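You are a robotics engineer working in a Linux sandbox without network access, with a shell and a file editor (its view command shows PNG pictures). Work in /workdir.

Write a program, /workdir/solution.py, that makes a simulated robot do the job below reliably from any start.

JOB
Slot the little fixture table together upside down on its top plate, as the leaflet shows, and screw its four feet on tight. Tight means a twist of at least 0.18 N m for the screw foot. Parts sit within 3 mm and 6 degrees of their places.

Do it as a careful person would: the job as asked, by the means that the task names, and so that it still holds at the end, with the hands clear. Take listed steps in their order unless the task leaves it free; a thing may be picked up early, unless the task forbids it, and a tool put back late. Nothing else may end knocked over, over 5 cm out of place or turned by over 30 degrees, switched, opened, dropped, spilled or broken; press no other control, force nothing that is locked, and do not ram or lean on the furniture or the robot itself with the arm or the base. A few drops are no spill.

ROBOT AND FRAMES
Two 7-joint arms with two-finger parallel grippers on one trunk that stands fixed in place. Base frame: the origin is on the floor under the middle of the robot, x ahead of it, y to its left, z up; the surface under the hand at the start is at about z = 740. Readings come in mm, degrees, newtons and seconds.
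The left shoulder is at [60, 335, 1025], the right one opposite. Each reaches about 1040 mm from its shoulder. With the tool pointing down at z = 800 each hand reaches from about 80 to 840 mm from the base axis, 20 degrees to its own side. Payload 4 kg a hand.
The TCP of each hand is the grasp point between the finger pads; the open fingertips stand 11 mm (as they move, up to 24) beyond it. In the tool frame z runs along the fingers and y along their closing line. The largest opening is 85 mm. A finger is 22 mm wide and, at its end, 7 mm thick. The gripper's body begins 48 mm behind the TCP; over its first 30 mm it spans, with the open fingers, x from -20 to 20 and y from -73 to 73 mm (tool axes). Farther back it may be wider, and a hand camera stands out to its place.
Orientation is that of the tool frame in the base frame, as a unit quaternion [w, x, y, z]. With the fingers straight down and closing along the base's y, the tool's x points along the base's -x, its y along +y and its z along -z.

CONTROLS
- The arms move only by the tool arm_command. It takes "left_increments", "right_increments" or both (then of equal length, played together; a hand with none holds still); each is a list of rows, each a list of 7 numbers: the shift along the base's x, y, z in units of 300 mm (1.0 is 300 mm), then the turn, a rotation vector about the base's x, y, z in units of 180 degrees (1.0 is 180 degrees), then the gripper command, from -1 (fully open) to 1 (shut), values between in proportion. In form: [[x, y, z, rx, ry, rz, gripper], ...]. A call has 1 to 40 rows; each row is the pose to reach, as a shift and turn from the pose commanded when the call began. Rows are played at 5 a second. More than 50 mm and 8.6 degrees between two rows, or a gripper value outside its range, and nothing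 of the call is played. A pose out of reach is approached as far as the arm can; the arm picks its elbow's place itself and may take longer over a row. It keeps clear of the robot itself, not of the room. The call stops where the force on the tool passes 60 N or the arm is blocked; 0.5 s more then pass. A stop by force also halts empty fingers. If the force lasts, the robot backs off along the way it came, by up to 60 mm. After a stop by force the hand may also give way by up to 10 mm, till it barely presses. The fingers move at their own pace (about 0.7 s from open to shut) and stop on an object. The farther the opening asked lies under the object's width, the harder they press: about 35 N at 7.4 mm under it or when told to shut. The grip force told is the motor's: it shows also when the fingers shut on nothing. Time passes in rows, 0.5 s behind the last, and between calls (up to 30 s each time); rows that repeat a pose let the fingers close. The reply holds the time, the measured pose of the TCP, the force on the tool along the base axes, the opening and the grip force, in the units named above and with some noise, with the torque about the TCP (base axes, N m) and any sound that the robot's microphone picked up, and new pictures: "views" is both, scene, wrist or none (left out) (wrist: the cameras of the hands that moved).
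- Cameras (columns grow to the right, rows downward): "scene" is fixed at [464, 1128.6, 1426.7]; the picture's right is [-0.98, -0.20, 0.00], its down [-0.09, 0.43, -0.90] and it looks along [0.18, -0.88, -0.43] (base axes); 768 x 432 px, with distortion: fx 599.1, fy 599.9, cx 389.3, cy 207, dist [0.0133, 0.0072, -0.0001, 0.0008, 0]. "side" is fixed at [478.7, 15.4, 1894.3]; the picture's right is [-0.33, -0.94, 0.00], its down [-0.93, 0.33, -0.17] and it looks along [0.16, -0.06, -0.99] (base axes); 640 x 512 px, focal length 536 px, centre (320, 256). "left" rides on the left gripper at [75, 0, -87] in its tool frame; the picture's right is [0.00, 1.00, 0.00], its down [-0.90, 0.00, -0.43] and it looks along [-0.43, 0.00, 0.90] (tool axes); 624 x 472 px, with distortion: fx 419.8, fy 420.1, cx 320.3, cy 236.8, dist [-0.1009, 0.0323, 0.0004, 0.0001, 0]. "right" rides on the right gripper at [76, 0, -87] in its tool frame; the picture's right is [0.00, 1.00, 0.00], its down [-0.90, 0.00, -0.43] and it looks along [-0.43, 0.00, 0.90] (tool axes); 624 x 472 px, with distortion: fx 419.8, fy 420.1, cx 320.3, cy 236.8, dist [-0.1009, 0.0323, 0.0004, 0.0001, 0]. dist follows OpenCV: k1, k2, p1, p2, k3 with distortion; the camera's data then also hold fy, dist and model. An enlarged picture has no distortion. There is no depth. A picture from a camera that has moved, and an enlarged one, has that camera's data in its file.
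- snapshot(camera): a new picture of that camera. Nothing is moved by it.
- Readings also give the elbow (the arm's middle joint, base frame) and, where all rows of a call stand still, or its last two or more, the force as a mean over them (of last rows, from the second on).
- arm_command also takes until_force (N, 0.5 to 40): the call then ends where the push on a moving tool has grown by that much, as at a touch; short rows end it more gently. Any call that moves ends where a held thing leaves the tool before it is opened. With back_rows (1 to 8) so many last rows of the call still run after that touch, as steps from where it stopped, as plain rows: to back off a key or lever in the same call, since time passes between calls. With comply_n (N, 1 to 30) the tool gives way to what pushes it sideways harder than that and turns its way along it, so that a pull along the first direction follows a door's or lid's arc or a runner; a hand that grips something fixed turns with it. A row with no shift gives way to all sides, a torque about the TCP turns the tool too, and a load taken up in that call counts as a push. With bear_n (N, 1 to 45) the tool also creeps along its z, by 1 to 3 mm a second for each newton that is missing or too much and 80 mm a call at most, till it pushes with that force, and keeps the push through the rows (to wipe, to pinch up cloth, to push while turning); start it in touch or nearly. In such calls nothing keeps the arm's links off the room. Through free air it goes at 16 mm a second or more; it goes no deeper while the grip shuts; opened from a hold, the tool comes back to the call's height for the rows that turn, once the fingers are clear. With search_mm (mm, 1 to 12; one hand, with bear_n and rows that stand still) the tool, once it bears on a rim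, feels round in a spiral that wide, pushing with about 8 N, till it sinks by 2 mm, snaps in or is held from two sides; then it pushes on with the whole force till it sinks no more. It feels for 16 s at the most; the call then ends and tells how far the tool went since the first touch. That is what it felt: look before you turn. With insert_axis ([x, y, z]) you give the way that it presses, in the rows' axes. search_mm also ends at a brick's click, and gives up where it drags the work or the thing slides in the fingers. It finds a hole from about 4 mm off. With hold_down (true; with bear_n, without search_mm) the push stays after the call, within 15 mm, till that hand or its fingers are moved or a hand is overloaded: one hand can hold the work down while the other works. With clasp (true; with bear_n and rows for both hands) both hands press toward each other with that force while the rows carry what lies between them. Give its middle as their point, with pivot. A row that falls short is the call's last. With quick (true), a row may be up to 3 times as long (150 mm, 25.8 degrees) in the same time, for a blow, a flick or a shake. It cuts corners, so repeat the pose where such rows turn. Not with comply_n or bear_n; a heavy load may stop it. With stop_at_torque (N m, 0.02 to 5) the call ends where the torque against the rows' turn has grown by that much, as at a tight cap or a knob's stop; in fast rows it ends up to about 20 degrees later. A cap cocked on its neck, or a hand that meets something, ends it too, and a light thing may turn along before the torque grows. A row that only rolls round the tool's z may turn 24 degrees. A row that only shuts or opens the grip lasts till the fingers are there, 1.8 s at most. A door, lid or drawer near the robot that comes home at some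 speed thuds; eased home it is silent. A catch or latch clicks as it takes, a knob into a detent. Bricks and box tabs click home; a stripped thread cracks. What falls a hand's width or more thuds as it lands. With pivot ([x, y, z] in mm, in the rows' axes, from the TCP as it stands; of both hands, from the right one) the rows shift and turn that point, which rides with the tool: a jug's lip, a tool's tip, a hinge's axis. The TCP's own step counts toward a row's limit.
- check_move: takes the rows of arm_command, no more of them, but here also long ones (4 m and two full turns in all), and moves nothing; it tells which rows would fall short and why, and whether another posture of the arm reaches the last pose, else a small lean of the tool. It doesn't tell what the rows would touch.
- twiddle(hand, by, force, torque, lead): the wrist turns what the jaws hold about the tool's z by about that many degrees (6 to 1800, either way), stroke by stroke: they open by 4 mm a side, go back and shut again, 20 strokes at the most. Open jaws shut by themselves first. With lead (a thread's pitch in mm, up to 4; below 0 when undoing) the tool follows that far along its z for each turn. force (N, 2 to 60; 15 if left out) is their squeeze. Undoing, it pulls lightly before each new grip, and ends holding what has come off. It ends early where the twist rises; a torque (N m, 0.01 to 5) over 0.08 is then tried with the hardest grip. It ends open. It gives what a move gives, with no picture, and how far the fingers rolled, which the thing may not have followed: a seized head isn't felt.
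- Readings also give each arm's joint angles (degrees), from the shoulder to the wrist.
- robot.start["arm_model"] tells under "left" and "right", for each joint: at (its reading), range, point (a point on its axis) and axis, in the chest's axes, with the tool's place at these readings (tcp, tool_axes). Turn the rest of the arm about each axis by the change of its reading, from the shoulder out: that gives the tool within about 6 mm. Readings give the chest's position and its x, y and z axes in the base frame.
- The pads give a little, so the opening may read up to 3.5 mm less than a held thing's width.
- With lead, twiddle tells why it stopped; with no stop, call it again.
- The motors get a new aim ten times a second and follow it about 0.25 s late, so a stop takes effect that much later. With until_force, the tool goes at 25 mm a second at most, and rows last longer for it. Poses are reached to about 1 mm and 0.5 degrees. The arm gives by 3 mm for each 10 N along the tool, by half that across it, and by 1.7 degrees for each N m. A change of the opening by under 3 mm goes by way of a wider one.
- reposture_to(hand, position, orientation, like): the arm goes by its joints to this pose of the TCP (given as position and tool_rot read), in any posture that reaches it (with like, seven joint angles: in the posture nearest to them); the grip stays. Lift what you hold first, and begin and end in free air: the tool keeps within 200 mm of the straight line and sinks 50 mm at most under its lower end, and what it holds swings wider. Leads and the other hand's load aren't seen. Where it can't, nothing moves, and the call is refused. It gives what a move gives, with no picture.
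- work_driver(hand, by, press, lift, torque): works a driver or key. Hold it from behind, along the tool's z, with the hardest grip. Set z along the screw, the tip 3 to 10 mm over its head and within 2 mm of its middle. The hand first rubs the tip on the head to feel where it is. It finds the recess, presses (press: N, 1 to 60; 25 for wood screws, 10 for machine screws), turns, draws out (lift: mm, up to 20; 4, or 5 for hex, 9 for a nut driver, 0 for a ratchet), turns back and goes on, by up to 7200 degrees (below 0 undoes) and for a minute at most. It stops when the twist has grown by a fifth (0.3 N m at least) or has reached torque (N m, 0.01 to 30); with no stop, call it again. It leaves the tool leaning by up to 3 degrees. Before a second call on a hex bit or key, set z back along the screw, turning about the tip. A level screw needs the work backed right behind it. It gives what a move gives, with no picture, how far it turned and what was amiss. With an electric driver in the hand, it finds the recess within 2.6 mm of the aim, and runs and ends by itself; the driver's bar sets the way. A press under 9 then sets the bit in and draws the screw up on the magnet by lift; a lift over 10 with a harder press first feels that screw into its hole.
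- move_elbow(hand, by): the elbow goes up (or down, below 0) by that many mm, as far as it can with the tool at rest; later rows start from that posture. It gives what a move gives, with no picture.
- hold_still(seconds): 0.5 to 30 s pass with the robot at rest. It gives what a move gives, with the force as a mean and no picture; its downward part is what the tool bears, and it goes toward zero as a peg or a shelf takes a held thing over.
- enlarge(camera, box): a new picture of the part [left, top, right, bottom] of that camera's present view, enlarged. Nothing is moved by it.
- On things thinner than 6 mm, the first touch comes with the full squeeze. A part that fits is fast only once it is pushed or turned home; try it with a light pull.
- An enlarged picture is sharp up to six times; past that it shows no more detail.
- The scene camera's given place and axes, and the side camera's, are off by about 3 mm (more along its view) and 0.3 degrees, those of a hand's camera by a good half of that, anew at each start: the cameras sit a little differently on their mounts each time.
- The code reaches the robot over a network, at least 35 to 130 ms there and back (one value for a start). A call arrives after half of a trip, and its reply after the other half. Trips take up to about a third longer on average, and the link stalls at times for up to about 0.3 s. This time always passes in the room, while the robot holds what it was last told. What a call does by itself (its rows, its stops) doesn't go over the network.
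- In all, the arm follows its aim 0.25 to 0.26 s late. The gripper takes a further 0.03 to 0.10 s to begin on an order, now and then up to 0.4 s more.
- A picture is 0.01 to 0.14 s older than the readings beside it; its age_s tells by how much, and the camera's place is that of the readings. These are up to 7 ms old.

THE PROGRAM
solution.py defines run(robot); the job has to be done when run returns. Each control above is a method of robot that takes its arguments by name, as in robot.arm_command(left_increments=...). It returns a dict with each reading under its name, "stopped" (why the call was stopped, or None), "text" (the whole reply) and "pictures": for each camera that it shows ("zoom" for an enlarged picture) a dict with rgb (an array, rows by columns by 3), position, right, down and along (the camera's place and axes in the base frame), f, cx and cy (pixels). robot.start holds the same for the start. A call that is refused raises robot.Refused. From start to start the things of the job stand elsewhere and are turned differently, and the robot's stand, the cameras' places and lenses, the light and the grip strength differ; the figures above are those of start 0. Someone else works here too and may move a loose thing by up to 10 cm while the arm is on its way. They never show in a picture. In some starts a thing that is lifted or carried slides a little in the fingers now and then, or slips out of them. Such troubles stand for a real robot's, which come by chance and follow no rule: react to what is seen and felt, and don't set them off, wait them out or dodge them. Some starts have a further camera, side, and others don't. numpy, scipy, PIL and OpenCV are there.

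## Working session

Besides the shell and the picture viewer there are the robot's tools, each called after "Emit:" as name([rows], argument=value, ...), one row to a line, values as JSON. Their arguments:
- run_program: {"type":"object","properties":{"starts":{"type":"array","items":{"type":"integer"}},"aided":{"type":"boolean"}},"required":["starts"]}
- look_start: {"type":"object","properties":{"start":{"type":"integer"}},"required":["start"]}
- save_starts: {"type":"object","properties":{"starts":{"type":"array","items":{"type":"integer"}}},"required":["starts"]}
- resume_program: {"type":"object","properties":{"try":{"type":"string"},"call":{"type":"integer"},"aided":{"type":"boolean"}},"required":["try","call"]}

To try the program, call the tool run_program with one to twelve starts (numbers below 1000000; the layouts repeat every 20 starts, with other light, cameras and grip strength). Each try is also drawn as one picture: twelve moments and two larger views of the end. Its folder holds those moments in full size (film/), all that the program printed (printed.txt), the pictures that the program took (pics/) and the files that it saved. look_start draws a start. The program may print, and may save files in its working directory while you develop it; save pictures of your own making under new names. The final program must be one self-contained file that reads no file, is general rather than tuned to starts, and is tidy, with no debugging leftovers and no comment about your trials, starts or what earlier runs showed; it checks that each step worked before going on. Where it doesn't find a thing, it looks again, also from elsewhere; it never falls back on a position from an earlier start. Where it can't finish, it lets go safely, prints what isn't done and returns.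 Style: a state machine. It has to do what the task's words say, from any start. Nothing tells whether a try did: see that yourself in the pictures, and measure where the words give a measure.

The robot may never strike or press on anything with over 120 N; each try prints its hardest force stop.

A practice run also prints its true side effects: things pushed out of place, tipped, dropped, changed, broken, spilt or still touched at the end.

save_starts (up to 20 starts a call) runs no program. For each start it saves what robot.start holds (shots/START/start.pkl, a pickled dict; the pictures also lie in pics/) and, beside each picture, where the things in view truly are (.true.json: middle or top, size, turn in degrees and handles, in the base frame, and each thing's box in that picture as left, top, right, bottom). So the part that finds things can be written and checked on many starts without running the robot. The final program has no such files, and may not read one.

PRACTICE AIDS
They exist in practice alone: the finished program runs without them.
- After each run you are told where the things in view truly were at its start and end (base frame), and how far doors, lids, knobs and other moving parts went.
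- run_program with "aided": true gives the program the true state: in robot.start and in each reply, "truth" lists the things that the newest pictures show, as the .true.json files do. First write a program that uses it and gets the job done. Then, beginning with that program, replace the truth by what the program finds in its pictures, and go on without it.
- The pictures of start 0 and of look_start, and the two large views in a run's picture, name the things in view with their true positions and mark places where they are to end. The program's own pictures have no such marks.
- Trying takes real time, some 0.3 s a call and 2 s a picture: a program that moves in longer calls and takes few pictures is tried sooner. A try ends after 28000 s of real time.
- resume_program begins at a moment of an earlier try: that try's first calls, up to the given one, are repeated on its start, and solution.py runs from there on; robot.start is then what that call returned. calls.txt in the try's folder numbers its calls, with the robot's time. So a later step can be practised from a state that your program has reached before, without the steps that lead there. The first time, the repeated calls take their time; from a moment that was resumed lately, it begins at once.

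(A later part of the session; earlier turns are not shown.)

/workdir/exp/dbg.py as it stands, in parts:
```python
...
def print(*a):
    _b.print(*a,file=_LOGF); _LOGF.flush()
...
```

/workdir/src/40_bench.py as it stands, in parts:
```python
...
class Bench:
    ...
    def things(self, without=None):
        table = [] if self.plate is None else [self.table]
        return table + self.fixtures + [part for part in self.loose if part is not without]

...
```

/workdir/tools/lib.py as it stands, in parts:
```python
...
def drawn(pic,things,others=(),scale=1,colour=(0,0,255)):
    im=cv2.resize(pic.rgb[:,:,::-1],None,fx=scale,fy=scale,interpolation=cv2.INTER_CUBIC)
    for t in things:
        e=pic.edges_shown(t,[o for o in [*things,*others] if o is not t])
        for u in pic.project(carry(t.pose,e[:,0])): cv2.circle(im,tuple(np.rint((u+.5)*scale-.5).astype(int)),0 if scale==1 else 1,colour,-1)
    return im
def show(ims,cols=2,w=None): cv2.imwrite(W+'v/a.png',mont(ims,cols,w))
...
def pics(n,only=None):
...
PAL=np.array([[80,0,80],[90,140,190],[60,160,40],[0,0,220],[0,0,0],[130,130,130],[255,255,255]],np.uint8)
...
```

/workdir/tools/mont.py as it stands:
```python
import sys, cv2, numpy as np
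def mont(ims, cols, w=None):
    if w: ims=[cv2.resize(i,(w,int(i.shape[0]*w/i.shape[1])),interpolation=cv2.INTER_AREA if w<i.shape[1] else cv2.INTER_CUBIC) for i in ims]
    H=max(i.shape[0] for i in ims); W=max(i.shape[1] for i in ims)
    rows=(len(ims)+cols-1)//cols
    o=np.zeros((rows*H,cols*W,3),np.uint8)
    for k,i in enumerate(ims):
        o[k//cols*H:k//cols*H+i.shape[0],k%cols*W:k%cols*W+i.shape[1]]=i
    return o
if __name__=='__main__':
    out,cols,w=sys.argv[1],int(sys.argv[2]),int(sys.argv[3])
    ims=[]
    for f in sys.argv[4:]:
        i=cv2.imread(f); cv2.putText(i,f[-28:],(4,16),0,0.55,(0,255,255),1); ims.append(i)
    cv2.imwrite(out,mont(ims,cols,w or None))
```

```bash
cd /workdir; for s in 13 19 1 6; do echo == $s; tools/sum runs/020_start$s/log.txt 190; done
```

```text
== 13
  PLAN screw foot [606.5 -107.9 755.8 y54] right grasp [0.0 0.0 16.6 y0 t180>0] c0.0 rest [556.0 -364.0 762.0 y105]
  PLAN screw foot [607.7 -107.4 755.8 y54] right grasp [0.0 0.0 16.6 y0 t180>0] c0.0 rest [556.0 -364.0 762.0 y105]
  PLAN long rib [662.7 236.8 778.0 y-2] left grasp [0.0 0.0 20.3 y0 t180>0] c0.0 rest [652.0 564.0 763.5 y0]
  PLAN long rib [662.3 236.9 778.0 y-2] left grasp [0.0 0.0 20.3 y0 t180>0] c0.0 rest [652.0 564.0 763.5 y0]
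  PLAN stub leg [562.8 136.7 755.0 y110 t90>-78] right grasp [-14.5 0.0 16.9 y-180 t125>-0] c2.5 rest [604.0 -460.0 780.0 y90]
  PLAN stub leg [564.3 137.3 755.0 y109 t90>-79] right grasp [-14.5 0.0 16.9 y-180 t125>-0] c2.5 rest [604.0 -460.0 780.0 y90]
  PLAN screw foot [789.3 -64.1 755.8 y28] right grasp [-2.0 0.5 18.4 y-15 t168>-15] c0.3 rest [732.0 -460.0 750.0 y30]
  PLAN screw foot [790.3 -64.1 755.8 y28] right grasp [-2.0 0.5 18.4 y-15 t168>-15] c0.3 rest [732.0 -460.0 750.0 y30]
STATE draw_near #83 seat 0 t193 real210 cpu53 mem346
  PLAN long rib [651.2 565.6 763.5 y-0] left grasp [-1.9 0.0 21.8 y0 t170>0] c0.2 seat
  PLAN long rib [665.7 341.8 778.0 y-2] left grasp [0.0 0.0 20.3 y0 t180>0] c0.0 seat
  PLAN long rib [664.7 307.1 778.0 y-2] left grasp [0.0 0.0 20.3 y0 t180>0] c0.0 seat
  PLAN long rib [663.6 271.8 778.0 y-2] left grasp [0.0 0.0 20.3 y0 t180>0] c0.0 seat
  PLAN cross rib [633.2 -309.4 774.0 y0] right grasp [0.0 0.0 20.3 y0 t180>0] c0.0 seat
  PLAN cross rib [632.9 -274.2 774.0 y0] right grasp [0.0 0.0 20.3 y0 t180>0] c0.0 seat
  PLAN cross rib [632.6 -239.1 774.0 y0] right grasp [0.0 0.0 20.3 y0 t180>0] c0.0 seat
  PLAN cross rib [631.7 -169.1 774.0 y0] right grasp [-1.9 0.0 21.8 y0 t170>0] c0.2 seat
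  PLAN cross rib [632.3 -204.2 774.0 y0] right grasp [4.1 0.0 22.6 y0 t160>180] c0.8 seat
  PLAN stub leg [605.0 -456.1 780.0 y90] right grasp [0.0 0.0 31.5 y-90 t180>90] c0.0 seat
  PLAN stub leg [720.4 426.1 792.0 y7] left grasp [0.0 0.0 31.5 y0 t180>0] c0.0 seat
  PLAN stub leg [785.7 485.9 778.8 y17 t1>-151] left grasp [-1.8 0.0 33.0 y0 t170>0] c0.2 seat
  PLAN stub leg [888.4 397.1 780.0 y36] left grasp [-5.9 0.0 33.8 y0 t150>0] c1.9 seat
  PLAN tie bar [770.5 -238.2 762.0 y90] right grasp [-1.5 0.0 25.2 y0 t172>0] c0.1 seat
  PLAN tie bar [824.1 -237.7 762.0 y90] right grasp [-1.5 5.2 24.7 y2 t166>-56] c3.1 rest [796.0 -508.0 743.0 y0]
  PLAN tie bar [824.7 -237.2 762.0 y90] right grasp [-1.5 5.2 24.7 y2 t166>-56] c3.1 rest [796.0 -508.0 743.0 y0]
  PLAN tie bar [796.3 -509.5 743.0 y0] right grasp [-3.1 0.0 26.0 y0 t164>0] c0.5 seat
  PLAN screw foot [650.6 -462.0 750.0 y149] right grasp [0.0 0.0 16.6 y-150 t180>30] c0.0 seat
  PLAN screw foot [733.8 -460.7 750.0 y30] right grasp [-3.9 -2.2 19.1 y30 t156>30] c1.2 rest [636.0 260.0 762.0 y15]
Setback: the screw foot is no longer where it was seen.
  PLAN screw foot [554.5 -362.8 762.0 y105] right grasp [-4.5 0.0 19.1 y0 t156>0] c1.2 rest [604.0 260.0 762.0 y15]
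  PLAN screw foot [553.8 -364.7 762.0 y105] right grasp [-4.5 0.0 19.1 y0 t156>0] c1.2 rest [604.0 260.0 762.0 y15]
  PLAN screw foot [605.0 260.0 762.0 y15] left grasp [0.0 0.0 16.6 y-30 t180>150] c0.0 seat
  PLAN screw foot [775.8 -383.0 762.0 y59] right grasp [0.0 0.0 16.6 y-45 t180>135] c0.0 seat
  PLAN screw foot [820.2 -481.6 750.0 y122] right grasp [1.5 1.5 18.4 y-135 t168>-135] c0.3 rest [748.0 -332.0 762.0 y150]
  PLAN screw foot [820.9 -480.8 750.0 y122] right grasp [1.5 1.5 18.4 y-135 t168>-135] c0.3 rest [748.0 -332.0 762.0 y150]
  PLAN screw foot [749.8 -331.3 762.0 y150] right grasp [0.0 0.0 16.6 y-135 t180>45] c0.0 seat
STATE push_back #756 seat 18 t1535 real1816 cpu114 mem346
STATE finish #767 seat 18 t1562 real1850 cpu114 mem346
== 19
  PLAN screw foot [713.8 -199.4 755.9 y151] right grasp [0.0 0.0 16.6 y-120 t180>60] c0.0 rest [620.0 -556.0 750.0 y120]
  PLAN screw foot [714.8 -199.0 755.9 y151] right grasp [0.0 0.0 16.6 y-120 t180>60] c0.0 rest [620.0 -556.0 750.0 y120]
  PLAN stub leg [559.2 55.7 780.0 y25] right grasp [0.0 0.0 31.5 y0 t180>0] c0.0 rest [572.0 -588.0 780.0 y-15]
  PLAN stub leg [561.1 55.5 780.0 y25] right grasp [0.0 0.0 31.5 y0 t180>0] c0.0 rest [572.0 -588.0 780.0 y-15]
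  PLAN long rib [681.2 139.8 778.0 y-1] right grasp [-4.1 0.0 22.6 y0 t160>0] c0.8 rest [780.0 -524.0 763.5 y0]
  PLAN long rib [681.1 139.3 778.0 y-1] right grasp [-4.1 0.0 22.6 y0 t160>0] c0.8 rest [780.0 -524.0 763.5 y0]
Setback: the long rib did not stay as it was set down.
  PLAN screw foot [643.1 -225.9 750.0 y27] right grasp [0.0 0.0 16.6 y60 t180>60] c0.0 rest [700.0 -604.0 750.0 y-75]
  PLAN screw foot [642.4 -226.4 750.0 y27] right grasp [0.0 0.0 16.6 y60 t180>60] c0.0 rest [700.0 -604.0 750.0 y-75]
STATE draw_near #115 seat 0 t273 real329 cpu125 mem720
  PLAN long rib [681.6 174.5 778.0 y-1] right grasp [-6.3 0.0 22.5 y0 t150>0] c1.9 seat
  PLAN long rib [683.1 244.6 778.0 y-1] left grasp [-1.9 0.0 21.8 y0 t170>0] c0.2 seat
  PLAN long rib [682.4 209.5 778.0 y-1] left grasp [0.0 0.0 20.3 y0 t180>0] c0.0 seat
  PLAN long rib [780.3 -512.6 749.5 y0 t69>90] right grasp [-24.1 -24.6 0.0 y-12 t90>78] c2.5 MEET [600.0 140.0 950.0 y10 t36>82]
  PLAN long rib [780.3 -512.4 749.5 y0 t69>90] right grasp [-24.1 -24.6 0.0 y-12 t90>78] c2.5 MEET [600.0 140.0 950.0 y10 t36>82]
  PLAN cross rib [642.5 -407.0 774.0 y0] right grasp [0.0 0.0 20.3 y0 t180>0] c0.0 seat
  PLAN cross rib [642.7 -372.0 774.0 y-0] right grasp [0.0 0.0 20.3 y0 t180>0] c0.0 seat
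  PLAN cross rib [642.4 -337.4 774.0 y0] right grasp [0.0 0.0 20.3 y0 t180>0] c0.0 seat
  PLAN cross rib [642.6 -302.4 774.0 y0] right grasp [0.0 0.0 20.3 y0 t180>0] c0.0 seat
  PLAN cross rib [642.7 -267.3 774.0 y-0] right grasp [0.0 0.0 20.3 y0 t180>0] c0.0 seat
  PLAN stub leg [571.6 -588.0 780.0 y-16] right grasp [0.0 0.0 31.5 y0 t180>0] c0.0 seat
Setback: the stub leg is no longer where it was seen.
  PLAN stub leg [571.1 -588.0 780.0 y-13] right grasp [0.0 0.0 31.5 y0 t180>0] c0.0 seat
  PLAN stub leg [672.5 416.8 780.0 y75] left grasp [0.0 0.0 31.5 y-90 t180>90] c0.0 seat
  PLAN stub leg [560.9 390.4 780.0 y3] left grasp [0.0 1.8 33.0 y-90 t170>-90] c0.2 seat
  PLAN stub leg [828.3 383.8 780.6 y37 t2>177] left grasp [-1.8 0.0 33.0 y0 t170>0] c0.2 seat
  PLAN tie bar [780.9 -336.9 762.0 y90] right grasp [0.0 1.7 23.9 y0 t176>-90] c1.0 seat
Setback: no hand can take the tie bar.
STATE finish #1219 seat 14 t2202 real2019 cpu404 mem720
Not done: 1 x tie bar not fitted.
Not done: 4 x screw foot not fitted.
== 1
  PLAN stub leg [562.0 196.1 780.0 y33] left grasp [0.0 0.0 31.5 y-90 t180>90] c0.0 rest [700.0 532.0 780.0 y90]
  PLAN stub leg [562.8 196.1 780.0 y32] left grasp [0.0 0.0 31.5 y-90 t180>90] c0.0 rest [700.0 532.0 780.0 y90]
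  PLAN screw foot [589.6 -32.6 750.0 y29] right grasp [1.8 -1.1 18.4 y-30 t168>150] c0.3 rest [556.0 -364.0 762.0 y30]
  PLAN screw foot [589.8 -32.6 750.0 y29] right grasp [1.8 -1.1 18.4 y-30 t168>150] c0.3 rest [556.0 -364.0 762.0 y30]
  PLAN stub leg [752.2 185.3 760.9 y109 t90>-96] right grasp [-11.5 0.0 22.9 y-180 t145>-0] c6.2 rest [668.0 -460.0 780.0 y-90]
  PLAN stub leg [752.1 185.7 760.9 y110 t90>-95] right grasp [-11.5 0.0 22.9 y-180 t145>-0] c6.2 rest [668.0 -460.0 780.0 y-90]
STATE draw_near #74 seat 0 t181 real197 cpu52 mem365
  PLAN long rib [676.0 291.2 778.0 y2] left grasp [-1.9 0.0 21.8 y0 t170>0] c0.2 seat
Setback: the long rib slipped out of the left hand.
  PLAN long rib [677.1 291.2 778.0 y2] left grasp [-1.9 0.0 21.8 y0 t170>0] c0.2 seat
  PLAN long rib [672.7 396.4 778.0 y2] left grasp [0.0 0.0 20.3 y0 t180>0] c0.0 seat
  PLAN long rib [673.9 361.4 778.0 y2] left grasp [0.0 0.0 20.3 y0 t180>0] c0.0 seat
  PLAN long rib [675.1 326.3 778.0 y2] left grasp [0.0 0.0 20.3 y0 t180>0] c0.0 seat
  PLAN cross rib [634.1 -304.9 774.0 y-0] right grasp [0.0 0.0 20.3 y0 t180>0] c0.0 seat
  PLAN cross rib [635.4 -269.2 774.0 y-0] right grasp [0.0 0.0 20.3 y0 t180>0] c0.0 seat
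  PLAN cross rib [635.6 -234.0 774.0 y-0] right grasp [0.0 0.0 20.3 y0 t180>0] c0.0 seat
  PLAN cross rib [634.0 -164.8 774.0 y0] right grasp [-1.9 0.0 21.8 y0 t170>0] c0.2 seat
  PLAN cross rib [635.5 -199.2 774.0 y-0] right grasp [4.1 0.0 22.6 y0 t160>180] c0.8 seat
  PLAN stub leg [667.2 -459.7 780.0 y-85] right grasp [0.0 0.0 31.5 y90 t180>90] c0.0 seat
  PLAN stub leg [669.3 -460.1 780.0 y-90] right grasp [0.0 0.0 31.5 y90 t180>90] c0.0 seat
  PLAN stub leg [702.7 533.8 780.0 y90] left grasp [0.0 0.0 31.5 y-90 t180>90] c0.0 seat
Setback: the stub leg is no longer where it was seen.
  PLAN stub leg [702.1 534.5 780.0 y89] left grasp [0.0 0.0 31.5 y-90 t180>90] c0.0 seat
Setback: the stub leg is no longer where it was seen.
  PLAN stub leg [702.2 533.7 780.0 y89] left grasp [0.0 0.0 31.5 y-90 t180>90] c0.0 seat
  PLAN stub leg [702.2 534.2 780.0 y95] left grasp [0.0 0.0 31.5 y-90 t180>90] c0.0 seat
  PLAN stub leg [594.3 435.8 792.0 y16] left grasp [0.0 0.0 31.5 y0 t180>0] c0.0 seat
  PLAN stub leg [595.8 436.2 792.0 y20] left grasp [0.0 0.0 31.5 y0 t180>0] c0.0 seat
  PLAN stub leg [497.3 459.9 780.7 y55 t2>-103] left grasp [-0.0 -1.8 33.0 y-90 t170>90] c0.2 seat
  PLAN tie bar [772.6 -234.9 762.0 y90] right grasp [0.0 1.7 23.9 y0 t176>-90] c1.0 seat
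  PLAN tie bar [826.4 -235.2 762.0 y90] right grasp [-1.5 5.2 24.7 y2 t166>-56] c3.1 rest [796.0 -476.0 743.0 y0]
  PLAN tie bar [826.9 -234.6 762.0 y90] right grasp [-1.5 5.2 24.7 y2 t166>-56] c3.1 rest [796.0 -476.0 743.0 y0]
  PLAN tie bar [796.9 -476.8 743.0 y1] right grasp [-3.1 0.0 26.0 y0 t164>0] c0.5 seat
  PLAN screw foot [555.9 -362.6 762.0 y30] right grasp [0.0 0.0 16.6 y15 t180>15] c0.0 seat
  PLAN screw foot [500.7 -367.0 750.0 y153] left grasp [4.3 -1.2 19.1 y165 t156>165] c1.2 rest [652.0 324.0 762.0 y120]
  PLAN screw foot [501.3 -368.1 750.0 y153] left grasp [4.3 -1.2 19.1 y165 t156>165] c1.2 rest [652.0 324.0 762.0 y120]
  PLAN screw foot [651.4 321.8 762.0 y120] left grasp [0.0 0.0 16.6 y-135 t180>45] c0.0 seat
  PLAN screw foot [880.4 -239.4 750.0 y-4] right grasp [-4.3 -1.2 19.1 y15 t156>15] c1.2 rest [636.0 -188.0 762.0 y75]
  PLAN screw foot [881.2 -239.5 750.0 y-4] right grasp [-4.3 -1.2 19.1 y15 t156>15] c1.2 rest [636.0 -188.0 762.0 y75]
  PLAN screw foot [635.4 -190.0 762.0 y75] right grasp [0.0 0.0 16.6 y-45 t180>135] c0.0 seat
  PLAN screw foot [844.1 -417.7 756.7 y92 t90>86] right grasp [-6.9 6.9 -17.1 y-45 t48>-45] c4.8 MEET [690.0 140.0 950.0 y173 t83>126]
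  PLAN screw foot [844.7 -413.2 756.7 y92 t90>86] right grasp [-6.9 6.9 -17.1 y-45 t48>-45] c4.8 MEET [690.0 140.0 950.0 y173 t83>126]
Setback: the right hand met something on its way to the screw foot.
  PLAN screw foot [843.2 -415.0 756.7 y93 t90>86] right grasp [-6.9 6.9 -17.1 y-45 t48>-45] c4.8 MEET [690.0 140.0 950.0 y173 t83>126]
Setback: the right hand met something on its way to the screw foot.
  PLAN screw foot [843.6 -414.8 756.7 y99 t90>86] right grasp [-6.9 6.9 -17.1 y-45 t48>-45] c4.8 MEET [690.0 140.0 950.0 y173 t83>126]
Setback: the right hand met something on its way to the screw foot.
  PLAN screw foot [843.6 -414.7 756.7 y88 t90>86] right grasp [-6.9 6.9 -17.1 y-45 t48>-45] c4.8 MEET [690.0 140.0 950.0 y173 t83>126]
Setback: the right hand met something on its way to the screw foot.
  PLAN screw foot [843.7 -415.0 756.7 y94 t90>86] right grasp [-6.9 6.9 -17.1 y-45 t48>-45] c4.8 MEET [690.0 140.0 950.0 y173 t83>126]
Setback: the right hand met something on its way to the screw foot.
  PLAN screw foot [843.4 -414.9 756.7 y-105 t90>86] right grasp [-6.9 6.9 -17.1 y-45 t48>-45] c4.8 MEET [690.0 140.0 950.0 y173 t83>126]
Setback: the right hand met something on its way to the screw foot.
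  PLAN screw foot [843.5 -415.2 756.7 y-105 t90>86] right grasp [-6.9 6.9 -17.1 y-45 t48>-45] c4.8 MEET [690.0 140.0 950.0 y173 t83>126]
Setback: the right hand met something on its way to the screw foot.
  PLAN screw foot [843.8 -414.5 756.7 y-96 t90>86] right grasp [-6.9 6.9 -17.1 y-45 t48>-45] c4.8 MEET [690.0 140.0 950.0 y173 t83>126]
Setback: the right hand met something on its way to the screw foot.
  PLAN screw foot [843.6 -415.0 756.7 y-95 t90>86] right grasp [-6.9 6.9 -17.1 y-45 t48>-45] c4.8 MEET [690.0 140.0 950.0 y173 t83>126]
Setback: the right hand met something on its way to the screw foot.
  PLAN screw foot [843.8 -414.8 756.7 y-79 t90>86] right grasp [-6.9 6.9 -17.1 y-45 t48>-45] c4.8 MEET [690.0 140.0 950.0 y173 t83>126]
Setback: the right hand met something on its way to the screw foot.
  PLAN screw foot [843.6 -414.7 756.7 y-64 t90>86] right grasp [-6.9 6.9 -17.1 y-45 t48>-45] c4.8 MEET [690.0 140.0 950.0 y173 t83>126]
Setback: the right hand met something on its way to the screw foot.
  PLAN screw foot [843.4 -415.4 756.7 y-55 t90>86] right grasp [-6.9 6.9 -17.1 y-45 t48>-45] c4.8 MEET [690.0 140.0 950.0 y173 t83>126]
Setback: the right hand met something on its way to the screw foot.
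  PLAN screw foot [843.1 -414.9 756.7 y-9 t90>86] right grasp [-6.9 6.9 -17.1 y-45 t48>-45] c4.8 MEET [690.0 140.0 950.0 y173 t83>126]
Setback: the right hand met something on its way to the screw foot.
  PLAN screw foot [843.7 -414.5 756.7 y-75 t90>86] right grasp [-6.9 6.9 -17.1 y-45 t48>-45] c4.8 MEET [690.0 140.0 950.0 y173 t83>126]
Setback: the right hand met something on its way to the screw foot.
  PLAN screw foot [844.2 -414.4 756.7 y-88 t90>86] right grasp [-6.9 6.9 -17.1 y-45 t48>-45] c4.8 MEET [690.0 140.0 950.0 y173 t83>126]
Setback: the right hand met something on its way to the screw foot.
  PLAN screw foot [844.2 -414.2 756.7 y-85 t90>86] right grasp [-6.9 6.9 -17.1 y-45 t48>-45] c4.8 MEET [690.0 140.0 950.0 y173 t83>126]
Setback: the right hand met something on its way to the screw foot.
  PLAN screw foot [843.9 -414.3 756.7 y-88 t90>86] right grasp [-6.9 6.9 -17.1 y-45 t48>-45] c4.8 MEET [690.0 -140.0 950.0 y85 t46>100]
Setback: the right hand met something on its way to the screw foot.
  PLAN screw foot [844.0 -414.2 756.7 y-89 t90>86] right grasp [-6.9 6.9 -17.1 y-45 t48>-45] c4.8 MEET [690.0 140.0 950.0 y173 t83>126]
Setback: the right hand met something on its way to the screw foot.
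  PLAN screw foot [844.2 -414.7 756.7 y-90 t90>86] right grasp [-6.9 6.9 -17.1 y-45 t48>-45] c4.8 MEET [690.0 140.0 950.0 y173 t83>126]
Setback: the right hand met something on its way to the screw foot.
  PLAN screw foot [844.3 -414.6 756.7 y-90 t90>86] right grasp [-6.9 6.9 -17.1 y-45 t48>-45] c4.8 MEET [690.0 140.0 950.0 y173 t83>126]
Setback: the right hand met something on its way to the screw foot.
  PLAN screw foot [844.3 -414.3 756.7 y-89 t90>86] right grasp [-6.9 6.9 -17.1 y-45 t48>-45] c4.8 MEET [690.0 140.0 950.0 y173 t83>126]
Setback: the right hand met something on its way to the screw foot.
  PLAN screw foot [844.2 -414.2 756.7 y-90 t90>86] right grasp [-6.9 6.9 -17.1 y-45 t48>-45] c4.8 MEET [690.0 140.0 950.0 y173 t83>126]
Setback: the right hand met something on its way to the screw foot.
  PLAN screw foot [844.2 -414.6 756.7 y-90 t90>86] right grasp [-6.9 6.9 -17.1 y-45 t48>-45] c4.8 MEET [690.0 140.0 950.0 y173 t83>126]
Setback: the right hand met something on its way to the screw foot.
STATE finish #1568 seat 18 t3115 real2960 cpu345 mem365
Not done: 1 x screw foot not fitted.
== 6
  PLAN stub leg [731.5 238.7 785.6 y55 t1>-120] left grasp [0.0 0.0 31.5 y-90 t180>90] c0.0 rest [652.0 628.0 780.0 y90]
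  PLAN stub leg [732.5 238.4 785.6 y54 t1>-122] left grasp [0.0 0.0 31.5 y-90 t180>90] c0.0 rest [652.0 628.0 780.0 y90]
Setback: the stub leg did not stay as it was set down.
  PLAN screw foot [668.5 -71.7 750.6 y61 t7>-110] right grasp [-1.8 -1.1 18.4 y30 t168>30] c0.3 rest [748.0 -316.0 762.0 y-15]
  PLAN screw foot [667.5 -71.7 750.6 y61 t7>-110] right grasp [-1.8 -1.1 18.4 y30 t168>30] c0.3 rest [748.0 -316.0 762.0 y-15]
  PLAN screw foot [771.1 -54.7 756.0 y123] right grasp [1.1 1.8 18.4 y-120 t168>-120] c0.3 rest [748.0 -428.0 750.0 y135]
  PLAN screw foot [771.3 -55.0 756.0 y123] right grasp [1.1 1.8 18.4 y-120 t168>-120] c0.3 rest [748.0 -428.0 750.0 y135]
STATE draw_near #106 seat 0 t225 real236 cpu65 mem338
STATE draw_near #117 seat 0 t260 real255 cpu66 mem338
  PLAN long rib [740.8 418.0 778.0 y1] left grasp [0.0 0.0 20.3 y0 t180>0] c0.0 seat
  PLAN long rib [741.5 383.0 778.0 y1] left grasp [0.0 0.0 20.3 y0 t180>0] c0.0 seat
  PLAN long rib [742.2 347.9 778.0 y1] left grasp [0.0 0.0 20.3 y0 t180>0] c0.0 seat
  PLAN long rib [742.8 312.8 778.0 y1] left grasp [0.0 0.0 20.3 y0 t180>0] c0.0 seat
  PLAN cross rib [685.3 -255.0 774.0 y-0] right grasp [0.0 0.0 20.3 y0 t180>0] c0.0 seat
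  PLAN cross rib [685.3 -220.0 774.0 y0] right grasp [0.0 0.0 20.3 y0 t180>0] c0.0 seat
  PLAN cross rib [685.3 -185.2 774.0 y0] right grasp [0.0 0.0 20.3 y0 t180>0] c0.0 seat
  PLAN cross rib [685.1 -150.1 774.0 y-0] right grasp [-1.9 0.0 21.8 y0 t170>0] c0.2 seat
  PLAN cross rib [685.2 -115.0 774.0 y-0] right grasp [-4.1 0.0 22.6 y0 t160>0] c0.8 seat
  PLAN stub leg [652.7 627.7 780.0 y90] left grasp [0.0 1.8 33.0 y-90 t170>-90] c0.2 seat
  PLAN stub leg [652.7 627.4 780.0 y86] left grasp [0.0 1.8 33.0 y-90 t170>-90] c0.2 seat
  PLAN stub leg [589.6 514.4 792.0 y35] left grasp [0.0 0.0 31.5 y0 t180>0] c0.0 seat
Setback: the stub leg slipped out of the left hand.
  PLAN stub leg [547.6 34.9 797.4 y109 t86>95] left grasp [-14.5 0.0 16.9 y-180 t125>-0] c2.5 rest [684.0 324.0 792.0 y90]
Setback: the left hand has not got hold of the stub leg.
  PLAN stub leg [547.2 29.9 797.4 y107 t86>93] left grasp [-5.9 0.0 33.8 y180 t150>0] c1.9 seat
  PLAN stub leg [544.8 36.6 797.4 y108 t86>93] left grasp [-14.5 0.0 16.9 y-180 t125>-0] c2.5 rest [748.0 324.0 792.0 y75]
  PLAN stub leg [540.7 35.1 797.4 y108 t86>93] left grasp [-14.5 0.0 16.9 y-180 t125>-0] c2.5 rest [748.0 324.0 792.0 y75]
Setback: the left hand has not got hold of the stub leg.
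  PLAN stub leg [541.6 37.1 797.4 y107 t86>93] left grasp [-14.5 0.0 16.9 y-180 t125>-0] c2.5 rest [684.0 324.0 792.0 y90]
  PLAN stub leg [528.8 33.8 797.4 y104 t86>90] left grasp [-5.9 0.0 33.8 y180 t150>0] c1.9 seat
Setback: the left hand has not got hold of the stub leg.
  PLAN stub leg [536.9 120.9 796.3 y155 t89>93] left grasp [-14.5 0.0 16.9 y-180 t125>-0] c2.5 rest [668.0 372.0 792.0 y75]
  PLAN stub leg [534.1 131.6 796.3 y163 t89>101] left grasp [-14.5 0.0 16.9 y-180 t125>-0] c2.5 rest [668.0 372.0 792.0 y75]
  PLAN stub leg [525.4 131.5 796.3 y154 t89>93] left grasp [-14.5 0.0 16.9 y-180 t125>-0] c2.5 rest [668.0 372.0 792.0 y75]
  PLAN stub leg [533.0 134.5 796.3 y163 t89>101] left grasp [-14.5 0.0 16.9 y-180 t125>-0] c2.5 rest [668.0 372.0 792.0 y75]
  PLAN stub leg [526.0 132.5 796.3 y155 t89>93] left grasp [-14.5 0.0 16.9 y-180 t125>-0] c2.5 rest [668.0 372.0 792.0 y75]
Setback: the left hand has not got hold of the stub leg.
Setback: no hand can take the stub leg.
STATE finish #1171 seat 10 t2109 real1884 cpu397 mem408
Not done: 3 x stub leg not fitted.
Not done: 2 x tie bar not fitted.
Not done: 4 x screw foot not fitted.
```

```bash
cd /workdir; grep -m22 "thing" runs/020_start19/log.txt; grep -m6 thing runs/020_start13/log.txt; grep -n "no longer" -B7 runs/020_start19/log.txt runs/020_start13/log.txt runs/020_start1/log.txt | cut -c1-200 | grep -v "STATE"
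```

```text
  thing table [700.1 -60.2 745.9 y-0]
  thing cross rib rack [698.6 -373.4 752.0 y0]
  thing long rib rack [683.0 232.3 752.0 y-1]
  thing leaflet [907.4 -21.7 744.0 y-2 t60>178]
  thing cross rib [642.5 -267.3 774.0 y-0]
  thing cross rib [642.5 -302.5 774.0 y0]
  thing cross rib [642.5 -337.6 774.0 y0]
  thing cross rib [642.4 -372.6 774.0 y0]
  thing cross rib [642.7 -407.3 774.0 y0]
  thing tie bar [780.8 -337.0 762.0 y90]
  thing tie bar [834.8 -337.2 762.0 y90]
  thing long rib [681.2 139.8 778.0 y-1]
  thing long rib [681.8 174.5 778.0 y-1]
  thing long rib [682.4 209.3 778.0 y-1]
  thing long rib [683.4 244.2 778.0 y-1]
  thing stub leg [560.5 391.5 780.0 y5]
  thing stub leg [828.3 383.7 780.6 y37 t2>177]
  thing stub leg [672.1 416.9 780.0 y77]
  thing stub leg [559.2 55.7 780.0 y25]
  thing screw foot [642.7 -226.5 750.0 y27]
  thing screw foot [713.8 -199.4 755.9 y151]
  thing screw foot [675.1 -555.1 750.0 y152]
  thing table [700.3 40.0 745.8 y-0]
  thing cross rib rack [688.7 -275.3 752.0 y1]
  thing long rib rack [664.8 329.7 752.0 y-2]
  thing leaflet [895.4 -9.6 744.0 y8 t60>-172]
  thing cross rib [631.7 -169.1 774.0 y0]
  thing cross rib [632.3 -204.2 774.0 y0]
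runs/020_start19/log.txt-598-  PLAN stub leg [571.6 -588.0 780.0 y-16] right grasp [0.0 0.0 31.5 y0 t180>0] c0.0 seat
runs/020_start19/log.txt-600-   #342 l t692 n=13 [400.6 497.3 999.4] F [0 0 0] Tz 0.01 w 85.1 J [-23  12   4 102  -1  66  27] 3
runs/020_start19/log.txt-601-   #343 r t697 n=21 [ 571.9 -588.   868.3] F [ 0 -1  0] Tz -0.01 w 48.0 J [-34  46 -14  73  11  63   3] -7
runs/020_start19/log.txt-602-   #344 r picture
runs/020_start19/log.txt-603-  part stub leg False 0.64 0.64 [0. 0. 0. 0. 0. 0.]
runs/020_start19/log.txt:604:Setback: the stub leg is no longer where it was seen.
--
runs/020_start13/log.txt-820-  seated 15 True 0.71 [ 0.   0.  -0.1  0.  -1.6  0. ]
runs/020_start13/log.txt-822-  PLAN screw foot [733.8 -460.7 750.0 y30] right grasp [-3.9 -2.2 19.1 y30 t156>30] c1.2 rest [636.0 260.0 762.0 y15]
runs/020_start13/log.txt-824-   #505 r t956 n=14 [ 720.1 -485.4  821.4] F [0 0 0] Tz -0.02 w 52.2 J [-28  61 -11  53 -16  64  90] 82
runs/020_start13/log.txt-825-   #506 r picture
runs/020_start13/log.txt-826-  part screw foot False 0.04 0.05 [0. 0. 0. 0. 0. 0.]
runs/020_start13/log.txt:827:Setback: the screw foot is no longer where it was seen.
--
runs/020_start1/log.txt-627-  seated 9 True 0.74 [ 0.   0.1 -0.6 -0.   0.5  0. ]
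runs/020_start1/log.txt-629-  PLAN stub leg [702.7 533.8 780.0 y90] left grasp [0.0 0.0 31.5 y-90 t180>90] c0.0 seat
runs/020_start1/log.txt-631-   #359 l t689 n=37 [706.4 534.8 872.8] F [0 0 0] Tz 0.02 w 48.3 J [-20  62 -11  37  11  82  13] 8
runs/020_start1/log.txt-632-   #360 l picture
runs/020_start1/log.txt-633-  part stub leg False 0.58 0.58 [0. 0. 0. 0. 0. 0.]
runs/020_start1/log.txt:634:Setback: the stub leg is no longer where it was seen.
--
runs/020_start1/log.txt-692-  thing screw foot [555.6 -362.1 762.0 y30]
runs/020_start1/log.txt-694-  PLAN stub leg [702.1 534.5 780.0 y89] left grasp [0.0 0.0 31.5 y-90 t180>90] c0.0 seat
runs/020_start1/log.txt-696-   #394 l t751 n=15 [702.7 534.3 869.8] F [1 0 0] Tz 0.0 w 48.5 J [-22  61 -13  40  11  80  14] 8
runs/020_start1/log.txt-697-   #395 l picture
runs/020_start1/log.txt-698-  part stub leg False 0.60 0.60 [0. 0. 0. 0. 0. 0.]
runs/020_start1/log.txt:699:Setback: the stub leg is no longer where it was seen.
```

```bash
cd /workdir; grep -h "^  part" runs/020_start{13,19}/log.txt | awk '{print $2,$3,$4,$5,$6}' | sort | awk '{k=$1" "$2; m=($4>$5?$4:$5); a[k]=a[k]" "m} END{for(k in a) print k":",a[k]}' | cut -c1-900; ls runs/020_start13 | grep -v "^p[0-9]"
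```

```text
stub leg:  0.64 0.56 0.55 0.56 0.66 0.59 0.70 0.61 0.62 0.63 0.65 0.66 0.70 0.73 0.73 0.74 0.77 0.77 0.78 0.78 0.95
long rib:  0.30 0.55 0.19 0.79 0.80 0.80 0.80 0.82 0.82 0.82 0.83 0.83 0.83 0.83 0.84 0.85 0.85 0.88 0.92 0.94 0.94 0.94 0.95 0.95 0.96 0.97 0.97 0.98
screw foot:  0.05 0.07 0.45 0.64 0.64 0.59 0.59 0.59 0.67 0.61 0.63 0.63 0.63 0.64 0.64 0.64 0.64 0.65 0.65 0.65 0.65 0.66 0.66 0.67 0.67 0.67 0.67 0.67 0.67 0.68 0.68 0.68 0.69 0.69 0.69 0.69 0.69 0.70 0.70 0.70 0.70 0.71 0.71 0.71 0.72 0.72 0.72 0.72 0.72 0.72 0.73 0.73 0.73 0.73 0.73 0.73 0.73 0.75 0.75 0.74 0.74 0.74 0.74 0.74 0.74 0.74 0.74 0.76 0.75 0.75 0.75 0.75 0.75 0.75 0.75 0.75 0.75 0.76 0.76 0.76 0.76 0.76 0.76 0.76 0.76 0.76 0.76 0.76 0.76 0.77 0.77 0.77 0.77 0.77 0.77 0.77 0.78 0.78 0.78 0.78 0.78 0.78 0.78 0.78 0.78 0.78 0.79 0.79 0.79 0.79 0.80 0.80 0.80 0.80 0.80 0.80 0.81 0.82 0.83 0.83
cross rib:  0.79 0.81 0.82 0.84 0.84 0.85 0.85 0.85 0.86 0.87 0.87 0.87 0.87 0.89 0.91 0.93 0.97 0.97 0.97 0.97 0.98 0.98 0.98 0.98 0.98
tie bar:  0.72 0.73 0.73 0.74 0.75 0.75 0.75 0.76 0.76 0.76 0.77 0.77 0.77 0.77 0.77 0.77 0.78 0.78 0.78 0.78 0.78 0.78 0.78 0.78 0.79 0.79 0.79 0.80 0.80 0.81 0.84 0.86 0.87 0.91 0.96 0.97
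calls.txt
film
film.png
log.txt
meta.pkl
pics
printed.txt
solution.py
```

```bash
cd /workdir; cat > /tmp/a.py <<'E'
exec(open('/workdir/tools/lib.py').read())
ims=[]
for s,n in ((19,344),(1,360),(13,506)):
    p=pics((20,s),[n])[n]
    ims+= [drawn(p,p.bench.things()), PAL[p.colours]]
show(ims[::2]+ims[1::2],3,500)
E
python3 /tmp/a.py
```

```text
(no output)
```

View /workdir/v/a.png

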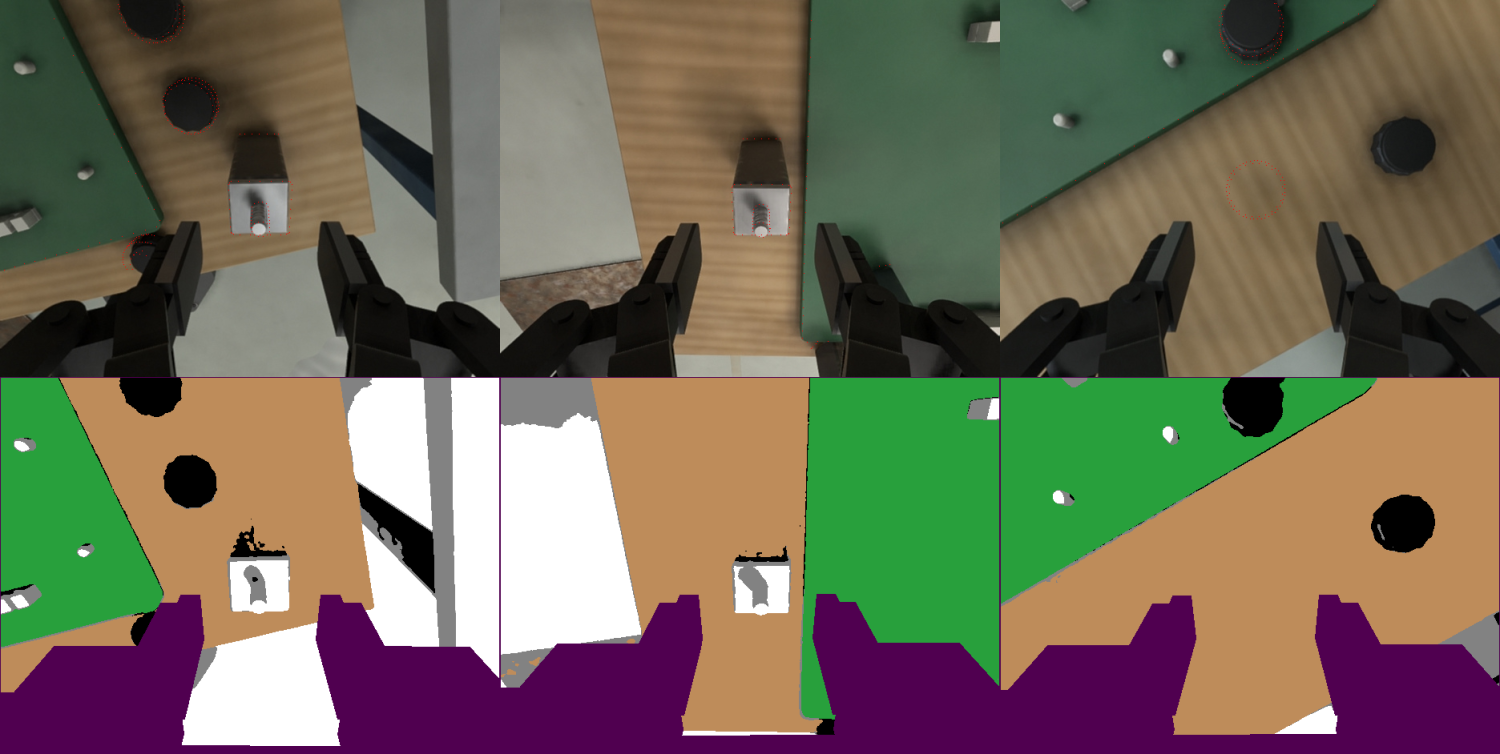

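```bash
cd /workdir; grep -n "met something" -m2 -B9 -A3 runs/020_start1/log.txt | cut -c1-260; echo; grep -n "slipped out" -B6 -A200 runs/020_start6/log.txt | grep -v "thing [^s]\|thing screw\|picture$" | grep -v " n=[0-9]* \[.* 1[01][0-9][0-9]\.[0-9 ]\] F" | head -70 | cut -c1-220
```

```text
1253-   #772 r picture
1254-  part screw foot True 0.60 0.60 [ 0.7  4.5  0.   0.  -0.   0. ]
1255-STATE choose #772 seat 18 t1600 real1752 cpu134 mem365
1256-  PLAN screw foot [844.7 -413.2 756.7 y92 t90>86] right grasp [-6.9 6.9 -17.1 y-45 t48>-45] c4.8 MEET [690.0 140.0 950.0 y173 t83>126]
1257-STATE fetch #772 seat 18 t1600 real1753 cpu135 mem365
1258-   #773 r t1603 n=5 [ 804.5 -467.   794.3] F [0 0 0] Tz 0.02 w 51.8 J [-27  74   9  52 -77  68  -4] -12
1259-   #774 r picture
1260-  part screw foot True 0.62 0.62 [ 0.2  0.2 -0.   0.   0.   0. ]
1261-   #775 r t1607 until_=9 n=13 [ 833.3 -436.5  774. ] F [1 1 2] Tz 0.02 w 52.9 J [-23  78  10  47 -79  66  -7] -15 stopped in row 12 (right hand): touch
1262:Setback: the right hand met something on its way to the screw foot.
1263-STATE recover #775 seat 18 t1607 real1757 cpu135 mem365
1264-   #776 r t1608 n=6 [ 799.5 -471.5  803.5] F [0 0 1] Tz 0.01 w 52.0 J [-27  73  10  53 -78  69  -4] -13
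1265-STATE survey #776 seat 18 t1608 real1758 cpu135 mem365
--
1303-  thing leaflet [904.4 90.1 744.0 y13 t60>-167]
1304-  thing screw foot [843.2 -415.0 756.7 y93 t90>86]
1305-STATE choose #808 seat 18 t1659 real1804 cpu143 mem365
1306-  PLAN screw foot [843.2 -415.0 756.7 y93 t90>86] right grasp [-6.9 6.9 -17.1 y-45 t48>-45] c4.8 MEET [690.0 140.0 950.0 y173 t83>126]
1307-STATE fetch #808 seat 18 t1659 real1805 cpu145 mem365
1308-   #809 r t1674 n=33 [ 802.1 -470.   792.3] F [0 1 0] Tz -0.01 w 52.0 J [-35  75 -11  52 -57  59  -9] -13
1309-   #810 r picture
1310-  part screw foot True 0.56 0.56 [ 0.3  1.4 -0.  -0.  -0.   0. ]
1311-   #811 r t1677 until_=9 n=13 [ 828.4 -437.6  773.8] F [-1  1  2] Tz 0.03 w 52.7 J [-31  78 -12  48 -58  56 -11] -15 stopped in row 12 (right hand): touch
1312:Setback: the right hand met something on its way to the screw foot.
1313-STATE recover #811 seat 18 t1677 real1813 cpu145 mem365
1314-   #812 r t1679 n=6 [ 796.4 -476.3  803.4] F [0 0 0] Tz 0.03 w 52.0 J [-36  73 -12  53 -57  59  -9] -13
1315-STATE survey #812 seat 18 t1679 real1814 cpu145 mem365

627-   #360 l t677 n=19 [591.  515.4 881.3] F [0 1 0] Tz 0.02 w 47.6 J [ -9  43  19  76 -14  64  -5] -32
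629-  part stub leg True 0.60 0.60 [-1.2  0.4  0.   0.  -0.   0. ]
630-   #362 l t680 until_=9 n=14 [589.9 513.3 823.2] F [0 0 0] Tz 0.01 w 47.6 J [-10  47  18  80 -15  56  -5] -35
631-   #363 l t682 n=2 [589.9 513.5 823.6] F [-1  1  0] Tz 0.0 w 30.0 J [-10  47  18  80 -15  56  -5] -35
632-   #364 l t683 n=5 [590.7 512.6 868.8] F [0 0 0] Tz -0.03 w 0.3 J [ -9  44  18  77 -14  62  -6] -34
633:Setback: the stub leg slipped out of the left hand.
634-STATE recover #364 seat 10 t683 real640 cpu87 mem338
635-   #365 l t684 n=2 [590.5 512.8 868.5] F [0 0 1] Tz -0.02 w 18.2 J [ -9  44  18  77 -14  62  -6] -34 heard: thud, thud
636-STATE survey #365 seat 10 t684 real640 cpu87 mem338
661-  table True 0.78 [603.0 81.0 745.8 y3] [ 0.  -0.2 -0.3]
662-   #390 l t719 n=15 [576.4 562.6 979.4] F [0 0 0] Tz -0.02 w 85.4 J [-49  48 -35  56   5  86 102] 104
664-   #392 l t722 n=10 [564.3 474.2 882.1] F [ 0 -1  0] Tz 0.01 w 85.4 J [ -7  32  -2 100  28  40  48] 27
666-   #394 l t726 n=19 [556.5 531.8 982.2] F [0 0 0] Tz -0.03 w 85.4 J [-19  25  10  89 -13  54  -7] -34
668-   #396 l t729 n=11 [555.5 397.9 873.9] F [1 1 0] Tz -0.04 w 85.4 J [ 51  50  49 108  25  34 -72] -110
670-  part tie bar True 0.80 0.80 [-0.6 -0.7  0.  -0.  -0.  -0.1]
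671-  part tie bar True 0.74 0.74 [-0.7 -0.6 -0.  -0.  -0.   0.1]
672-  part stub leg True 0.69 0.69 [-0.6 -0.3 -0.   0.  -0.   0.5]
673-  part stub leg True 0.71 0.72 [-0.2  0.5 -0.   0.  -0.   1.4]
674-  part screw foot True 0.85 0.85 [-0.6 -0.2 -0.   0.   0.  -0. ]
675-  part screw foot True 0.83 0.83 [-1.2 -0.5  0.  -0.   0.   0. ]
676-  part screw foot True 0.85 0.85 [-1.  -0.7 -0.   0.  -0.  -0. ]
677-  part screw foot True 0.81 0.81 [-0.7 -0.2 -0.   0.  -0.  -0. ]
684-  thing stub leg [863.8 568.0 779.5 y31 t2>-175]
685-  thing stub leg [719.2 516.1 792.0 y46]
690-  thing stub leg [547.6 34.9 797.4 y109 t86>95]
691-STATE choose #397 seat 10 t729 real695 cpu108 mem407
692-  PLAN stub leg [547.6 34.9 797.4 y109 t86>95] left grasp [-14.5 0.0 16.9 y-180 t125>-0] c2.5 rest [684.0 324.0 792.0 y90]
693-STATE fetch #397 seat 10 t729 real697 cpu109 mem407
694-   #398 l t755 n=23 [543.9  81.7 862.6] F [ 0  0 -1] Tz -0.04 w 48.6 J [-15  47 -43  96   1  35  69] 79
696-  part stub leg True 0.68 0.65 [-1.8 -0.   0.  -0.  -0.  -1.5]
697-   #400 l t758 until_=9 n=14 [544.   51.7 812.1] F [1 1 0] Tz -0.04 w 48.6 J [-10  53 -41  96   3  30  69] 82
698-   #401 l t760 n=2 [543.9  51.6 812.1] F [0 0 0] Tz 0.0 w 0.2 J [-10  53 -41  96   3  30  69] 82
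699-   #402 l t761 n=2 [543.9  51.7 812.1] F [-1 -1  0] Tz -0.01 w 47.7 J [-10  53 -41  96   3  30  69] 82
700-   #403 l t762 n=5 [542.8  80.3 862.2] F [0 0 0] Tz -0.02 w 47.7 J [-16  48 -44  95   2  36  70] 81
701-Setback: the left hand has not got hold of the stub leg.
702-STATE recover #403 seat 10 t762 real713 cpu109 mem407
703-STATE survey #403 seat 10 t762 real713 cpu109 mem407
728-  table True 0.80 [603.0 80.8 745.8 y3] [ 0.1 -0.2  0. ]
731-   #430 l t802 n=11 [515.8  12.  921.5] F [ 0  0 -1] Tz -0.01 w 85.2 J [ 24  44 -38  78  46  73  31] 33
735-   #434 l t809 n=12 [462.8 -55.9 909.7] F [-1  0 -1] Tz 0.02 w 85.2 J [  65   53   -4   70   49   85 -102] -107
737-  part tie bar True 0.81 0.81 [ 0.3  0.1 -0.  -0.  -0.  -0.3]
738-  part tie bar True 0.77 0.77 [ 0.7 -0.2  0.  -0.  -0.  -0.2]
739-  part stub leg True 0.80 0.80 [ 0.3 -0.3 -0.  -0.   0.  -0.8]
740-  part stub leg True 0.75 0.75 [-0.4  0.2 -0.   0.  -0.   0.7]
741-  part screw foot True 0.81 0.81 [ 0.1 -0.5 -0.  -0.   0.   0. ]
742-  part screw foot True 0.79 0.79 [ 0.8  0.3 -0.  -0.  -0.  -0. ]
743-  part screw foot True 0.84 0.84 [ 0.5  0.6  0.  -0.  -0.  -0. ]
744-  part screw foot True 0.81 0.82 [ 0.4  0.4  0.   0.  -0.   0. ]
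745-  part stub leg True 0.45 0.48 [ 1.3 -5.  -0.  -0.  -0.  -0.6]
752-  thing stub leg [864.1 567.7 779.5 y30 t2>-176]
753-  thing stub leg [718.9 516.3 792.0 y46]
758-  thing stub leg [547.2 29.9 797.4 y107 t86>93]
759-STATE choose #435 seat 10 t809 real757 cpu118 mem407
760-  PLAN stub leg [547.2 29.9 797.4 y107 t86>93] left grasp [-5.9 0.0 33.8 y180 t150>0] c1.9 seat
761-STATE fetch #435 seat 10 t809 real758 cpu119 mem407
762-   #436 l t823 n=25 [544.5 111.5 838.1] F [0 0 0] Tz -0.01 w 48.4 J [-43  87 -81  99  43  38  56] 134
764-  part stub leg True 0.34 0.52 [-2.4  6.8 -0.   0.  -0.   0.5]
765-STATE choose #437 seat 10 t823 real766 cpu119 mem407
766-  PLAN stub leg [544.8 36.6 797.4 y108 t86>93] left grasp [-14.5 0.0 16.9 y-180 t125>-0] c2.5 rest [748.0 324.0 792.0 y75]
767-STATE fetch #437 seat 10 t823 real767 cpu120 mem407
768-   #438 l t826 n=8 [543.   83.5 862.4] F [0 0 0] Tz 0.01 w 48.4 J [-27  64 -73  95  44  46  37] 82
770-  part stub leg True 0.71 0.74 [-4.1 -1.6  0.  -0.  -0.  -0.2]
771-STATE choose #439 seat 10 t826 real770 cpu120 mem407
772-  PLAN stub leg [540.7 35.1 797.4 y108 t86>93] left grasp [-14.5 0.0 16.9 y-180 t125>-0] c2.5 rest [748.0 324.0 792.0 y75]
773-STATE fetch #439 seat 10 t826 real771 cpu122 mem407
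774-   #440 l t829 n=5 [539.2  81.5 862.2] F [-1  0  0] Tz 0.02 w 48.4 J [-26  64 -73  95  44  46  36] 81
776-  part stub leg True 0.80 0.68 [-0.5 -0.4  0.  -0.  -0.   0.3]
777-   #442 l t832 until_=9 n=14 [539.4  50.8 813.6] F [ 1  0 -1] Tz 0.01 w 48.4 J [-21  66 -67  96  48  39  33] 82
778-   #443 l t834 n=2 [539.5  50.8 813.7] F [0 0 0] Tz -0.01 w 0.0 J [-21  66 -67  96  48  39  33] 82
779-   #444 l t835 n=2 [539.5  50.8 813.7] F [0 0 0] Tz 0.02 w 48.7 J [-21  66 -67  96  48  39  33] 82
```

```bash
cd /workdir; cat > /tmp/a.py <<'E'
exec(open('/workdir/tools/lib.py').read())
ims=[]
for s,n in ((1,774),(1,810),(6,361),(6,395),(6,399),(6,441)):
    p=pics((20,s),[n])[n]
    ims+= [drawn(p,p.bench.things())]
    if p.truth: print(s,n,[(t['name'],t.get('middle') or t.get('top'),t.get('size')) for t in p.truth if 'leg' in t['name']][:4])
show(ims,3,560)
E
python3 /tmp/a.py; grep "heard" runs/020_start*/log.txt | cut -c1-40,120-260
```

```text
1 774 [('stub leg', None, [30.0, 30.0, 98.0]), ('stub leg', None, [30.0, 30.0, 98.0]), ('stub leg', None, [30.0, 30.0, 98.0]), ('stub leg', None, [30.0, 30.0, 98.0])]
1 810 [('stub leg', None, [30.0, 30.0, 98.0]), ('stub leg', None, [30.0, 30.0, 98.0]), ('stub leg', None, [30.0, 30.0, 98.0]), ('stub leg', None, [30.0, 30.0, 98.0])]
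6 361 [('stub leg', None, [30.0, 30.0, 98.0]), ('stub leg', None, [30.0, 30.0, 98.0]), ('stub leg', None, [30.0, 30.0, 98.0]), ('stub leg', None, [30.0, 30.0, 98.0])]
6 395 [('stub leg', None, [30.0, 30.0, 98.0]), ('stub leg', None, [30.0, 30.0, 98.0]), ('stub leg', None, [30.0, 30.0, 98.0]), ('stub leg', None, [30.0, 30.0, 98.0])]
6 399 [('stub leg', None, [30.0, 30.0, 98.0]), ('stub leg', None, [30.0, 30.0, 98.0]), ('stub leg', None, [30.0, 30.0, 98.0]), ('stub leg', None, [30.0, 30.0, 98.0])]
6 441 [('stub leg', None, [30.0, 30.0, 98.0]), ('stub leg', None, [30.0, 30.0, 98.0]), ('stub leg', None, [30.0, 30.0, 98.0]), ('stub leg', None, [30.0, 30.0, 98.0])]
runs/020_start6/log.txt:   #365 l t684 n] -34 heard: thud, thud
```

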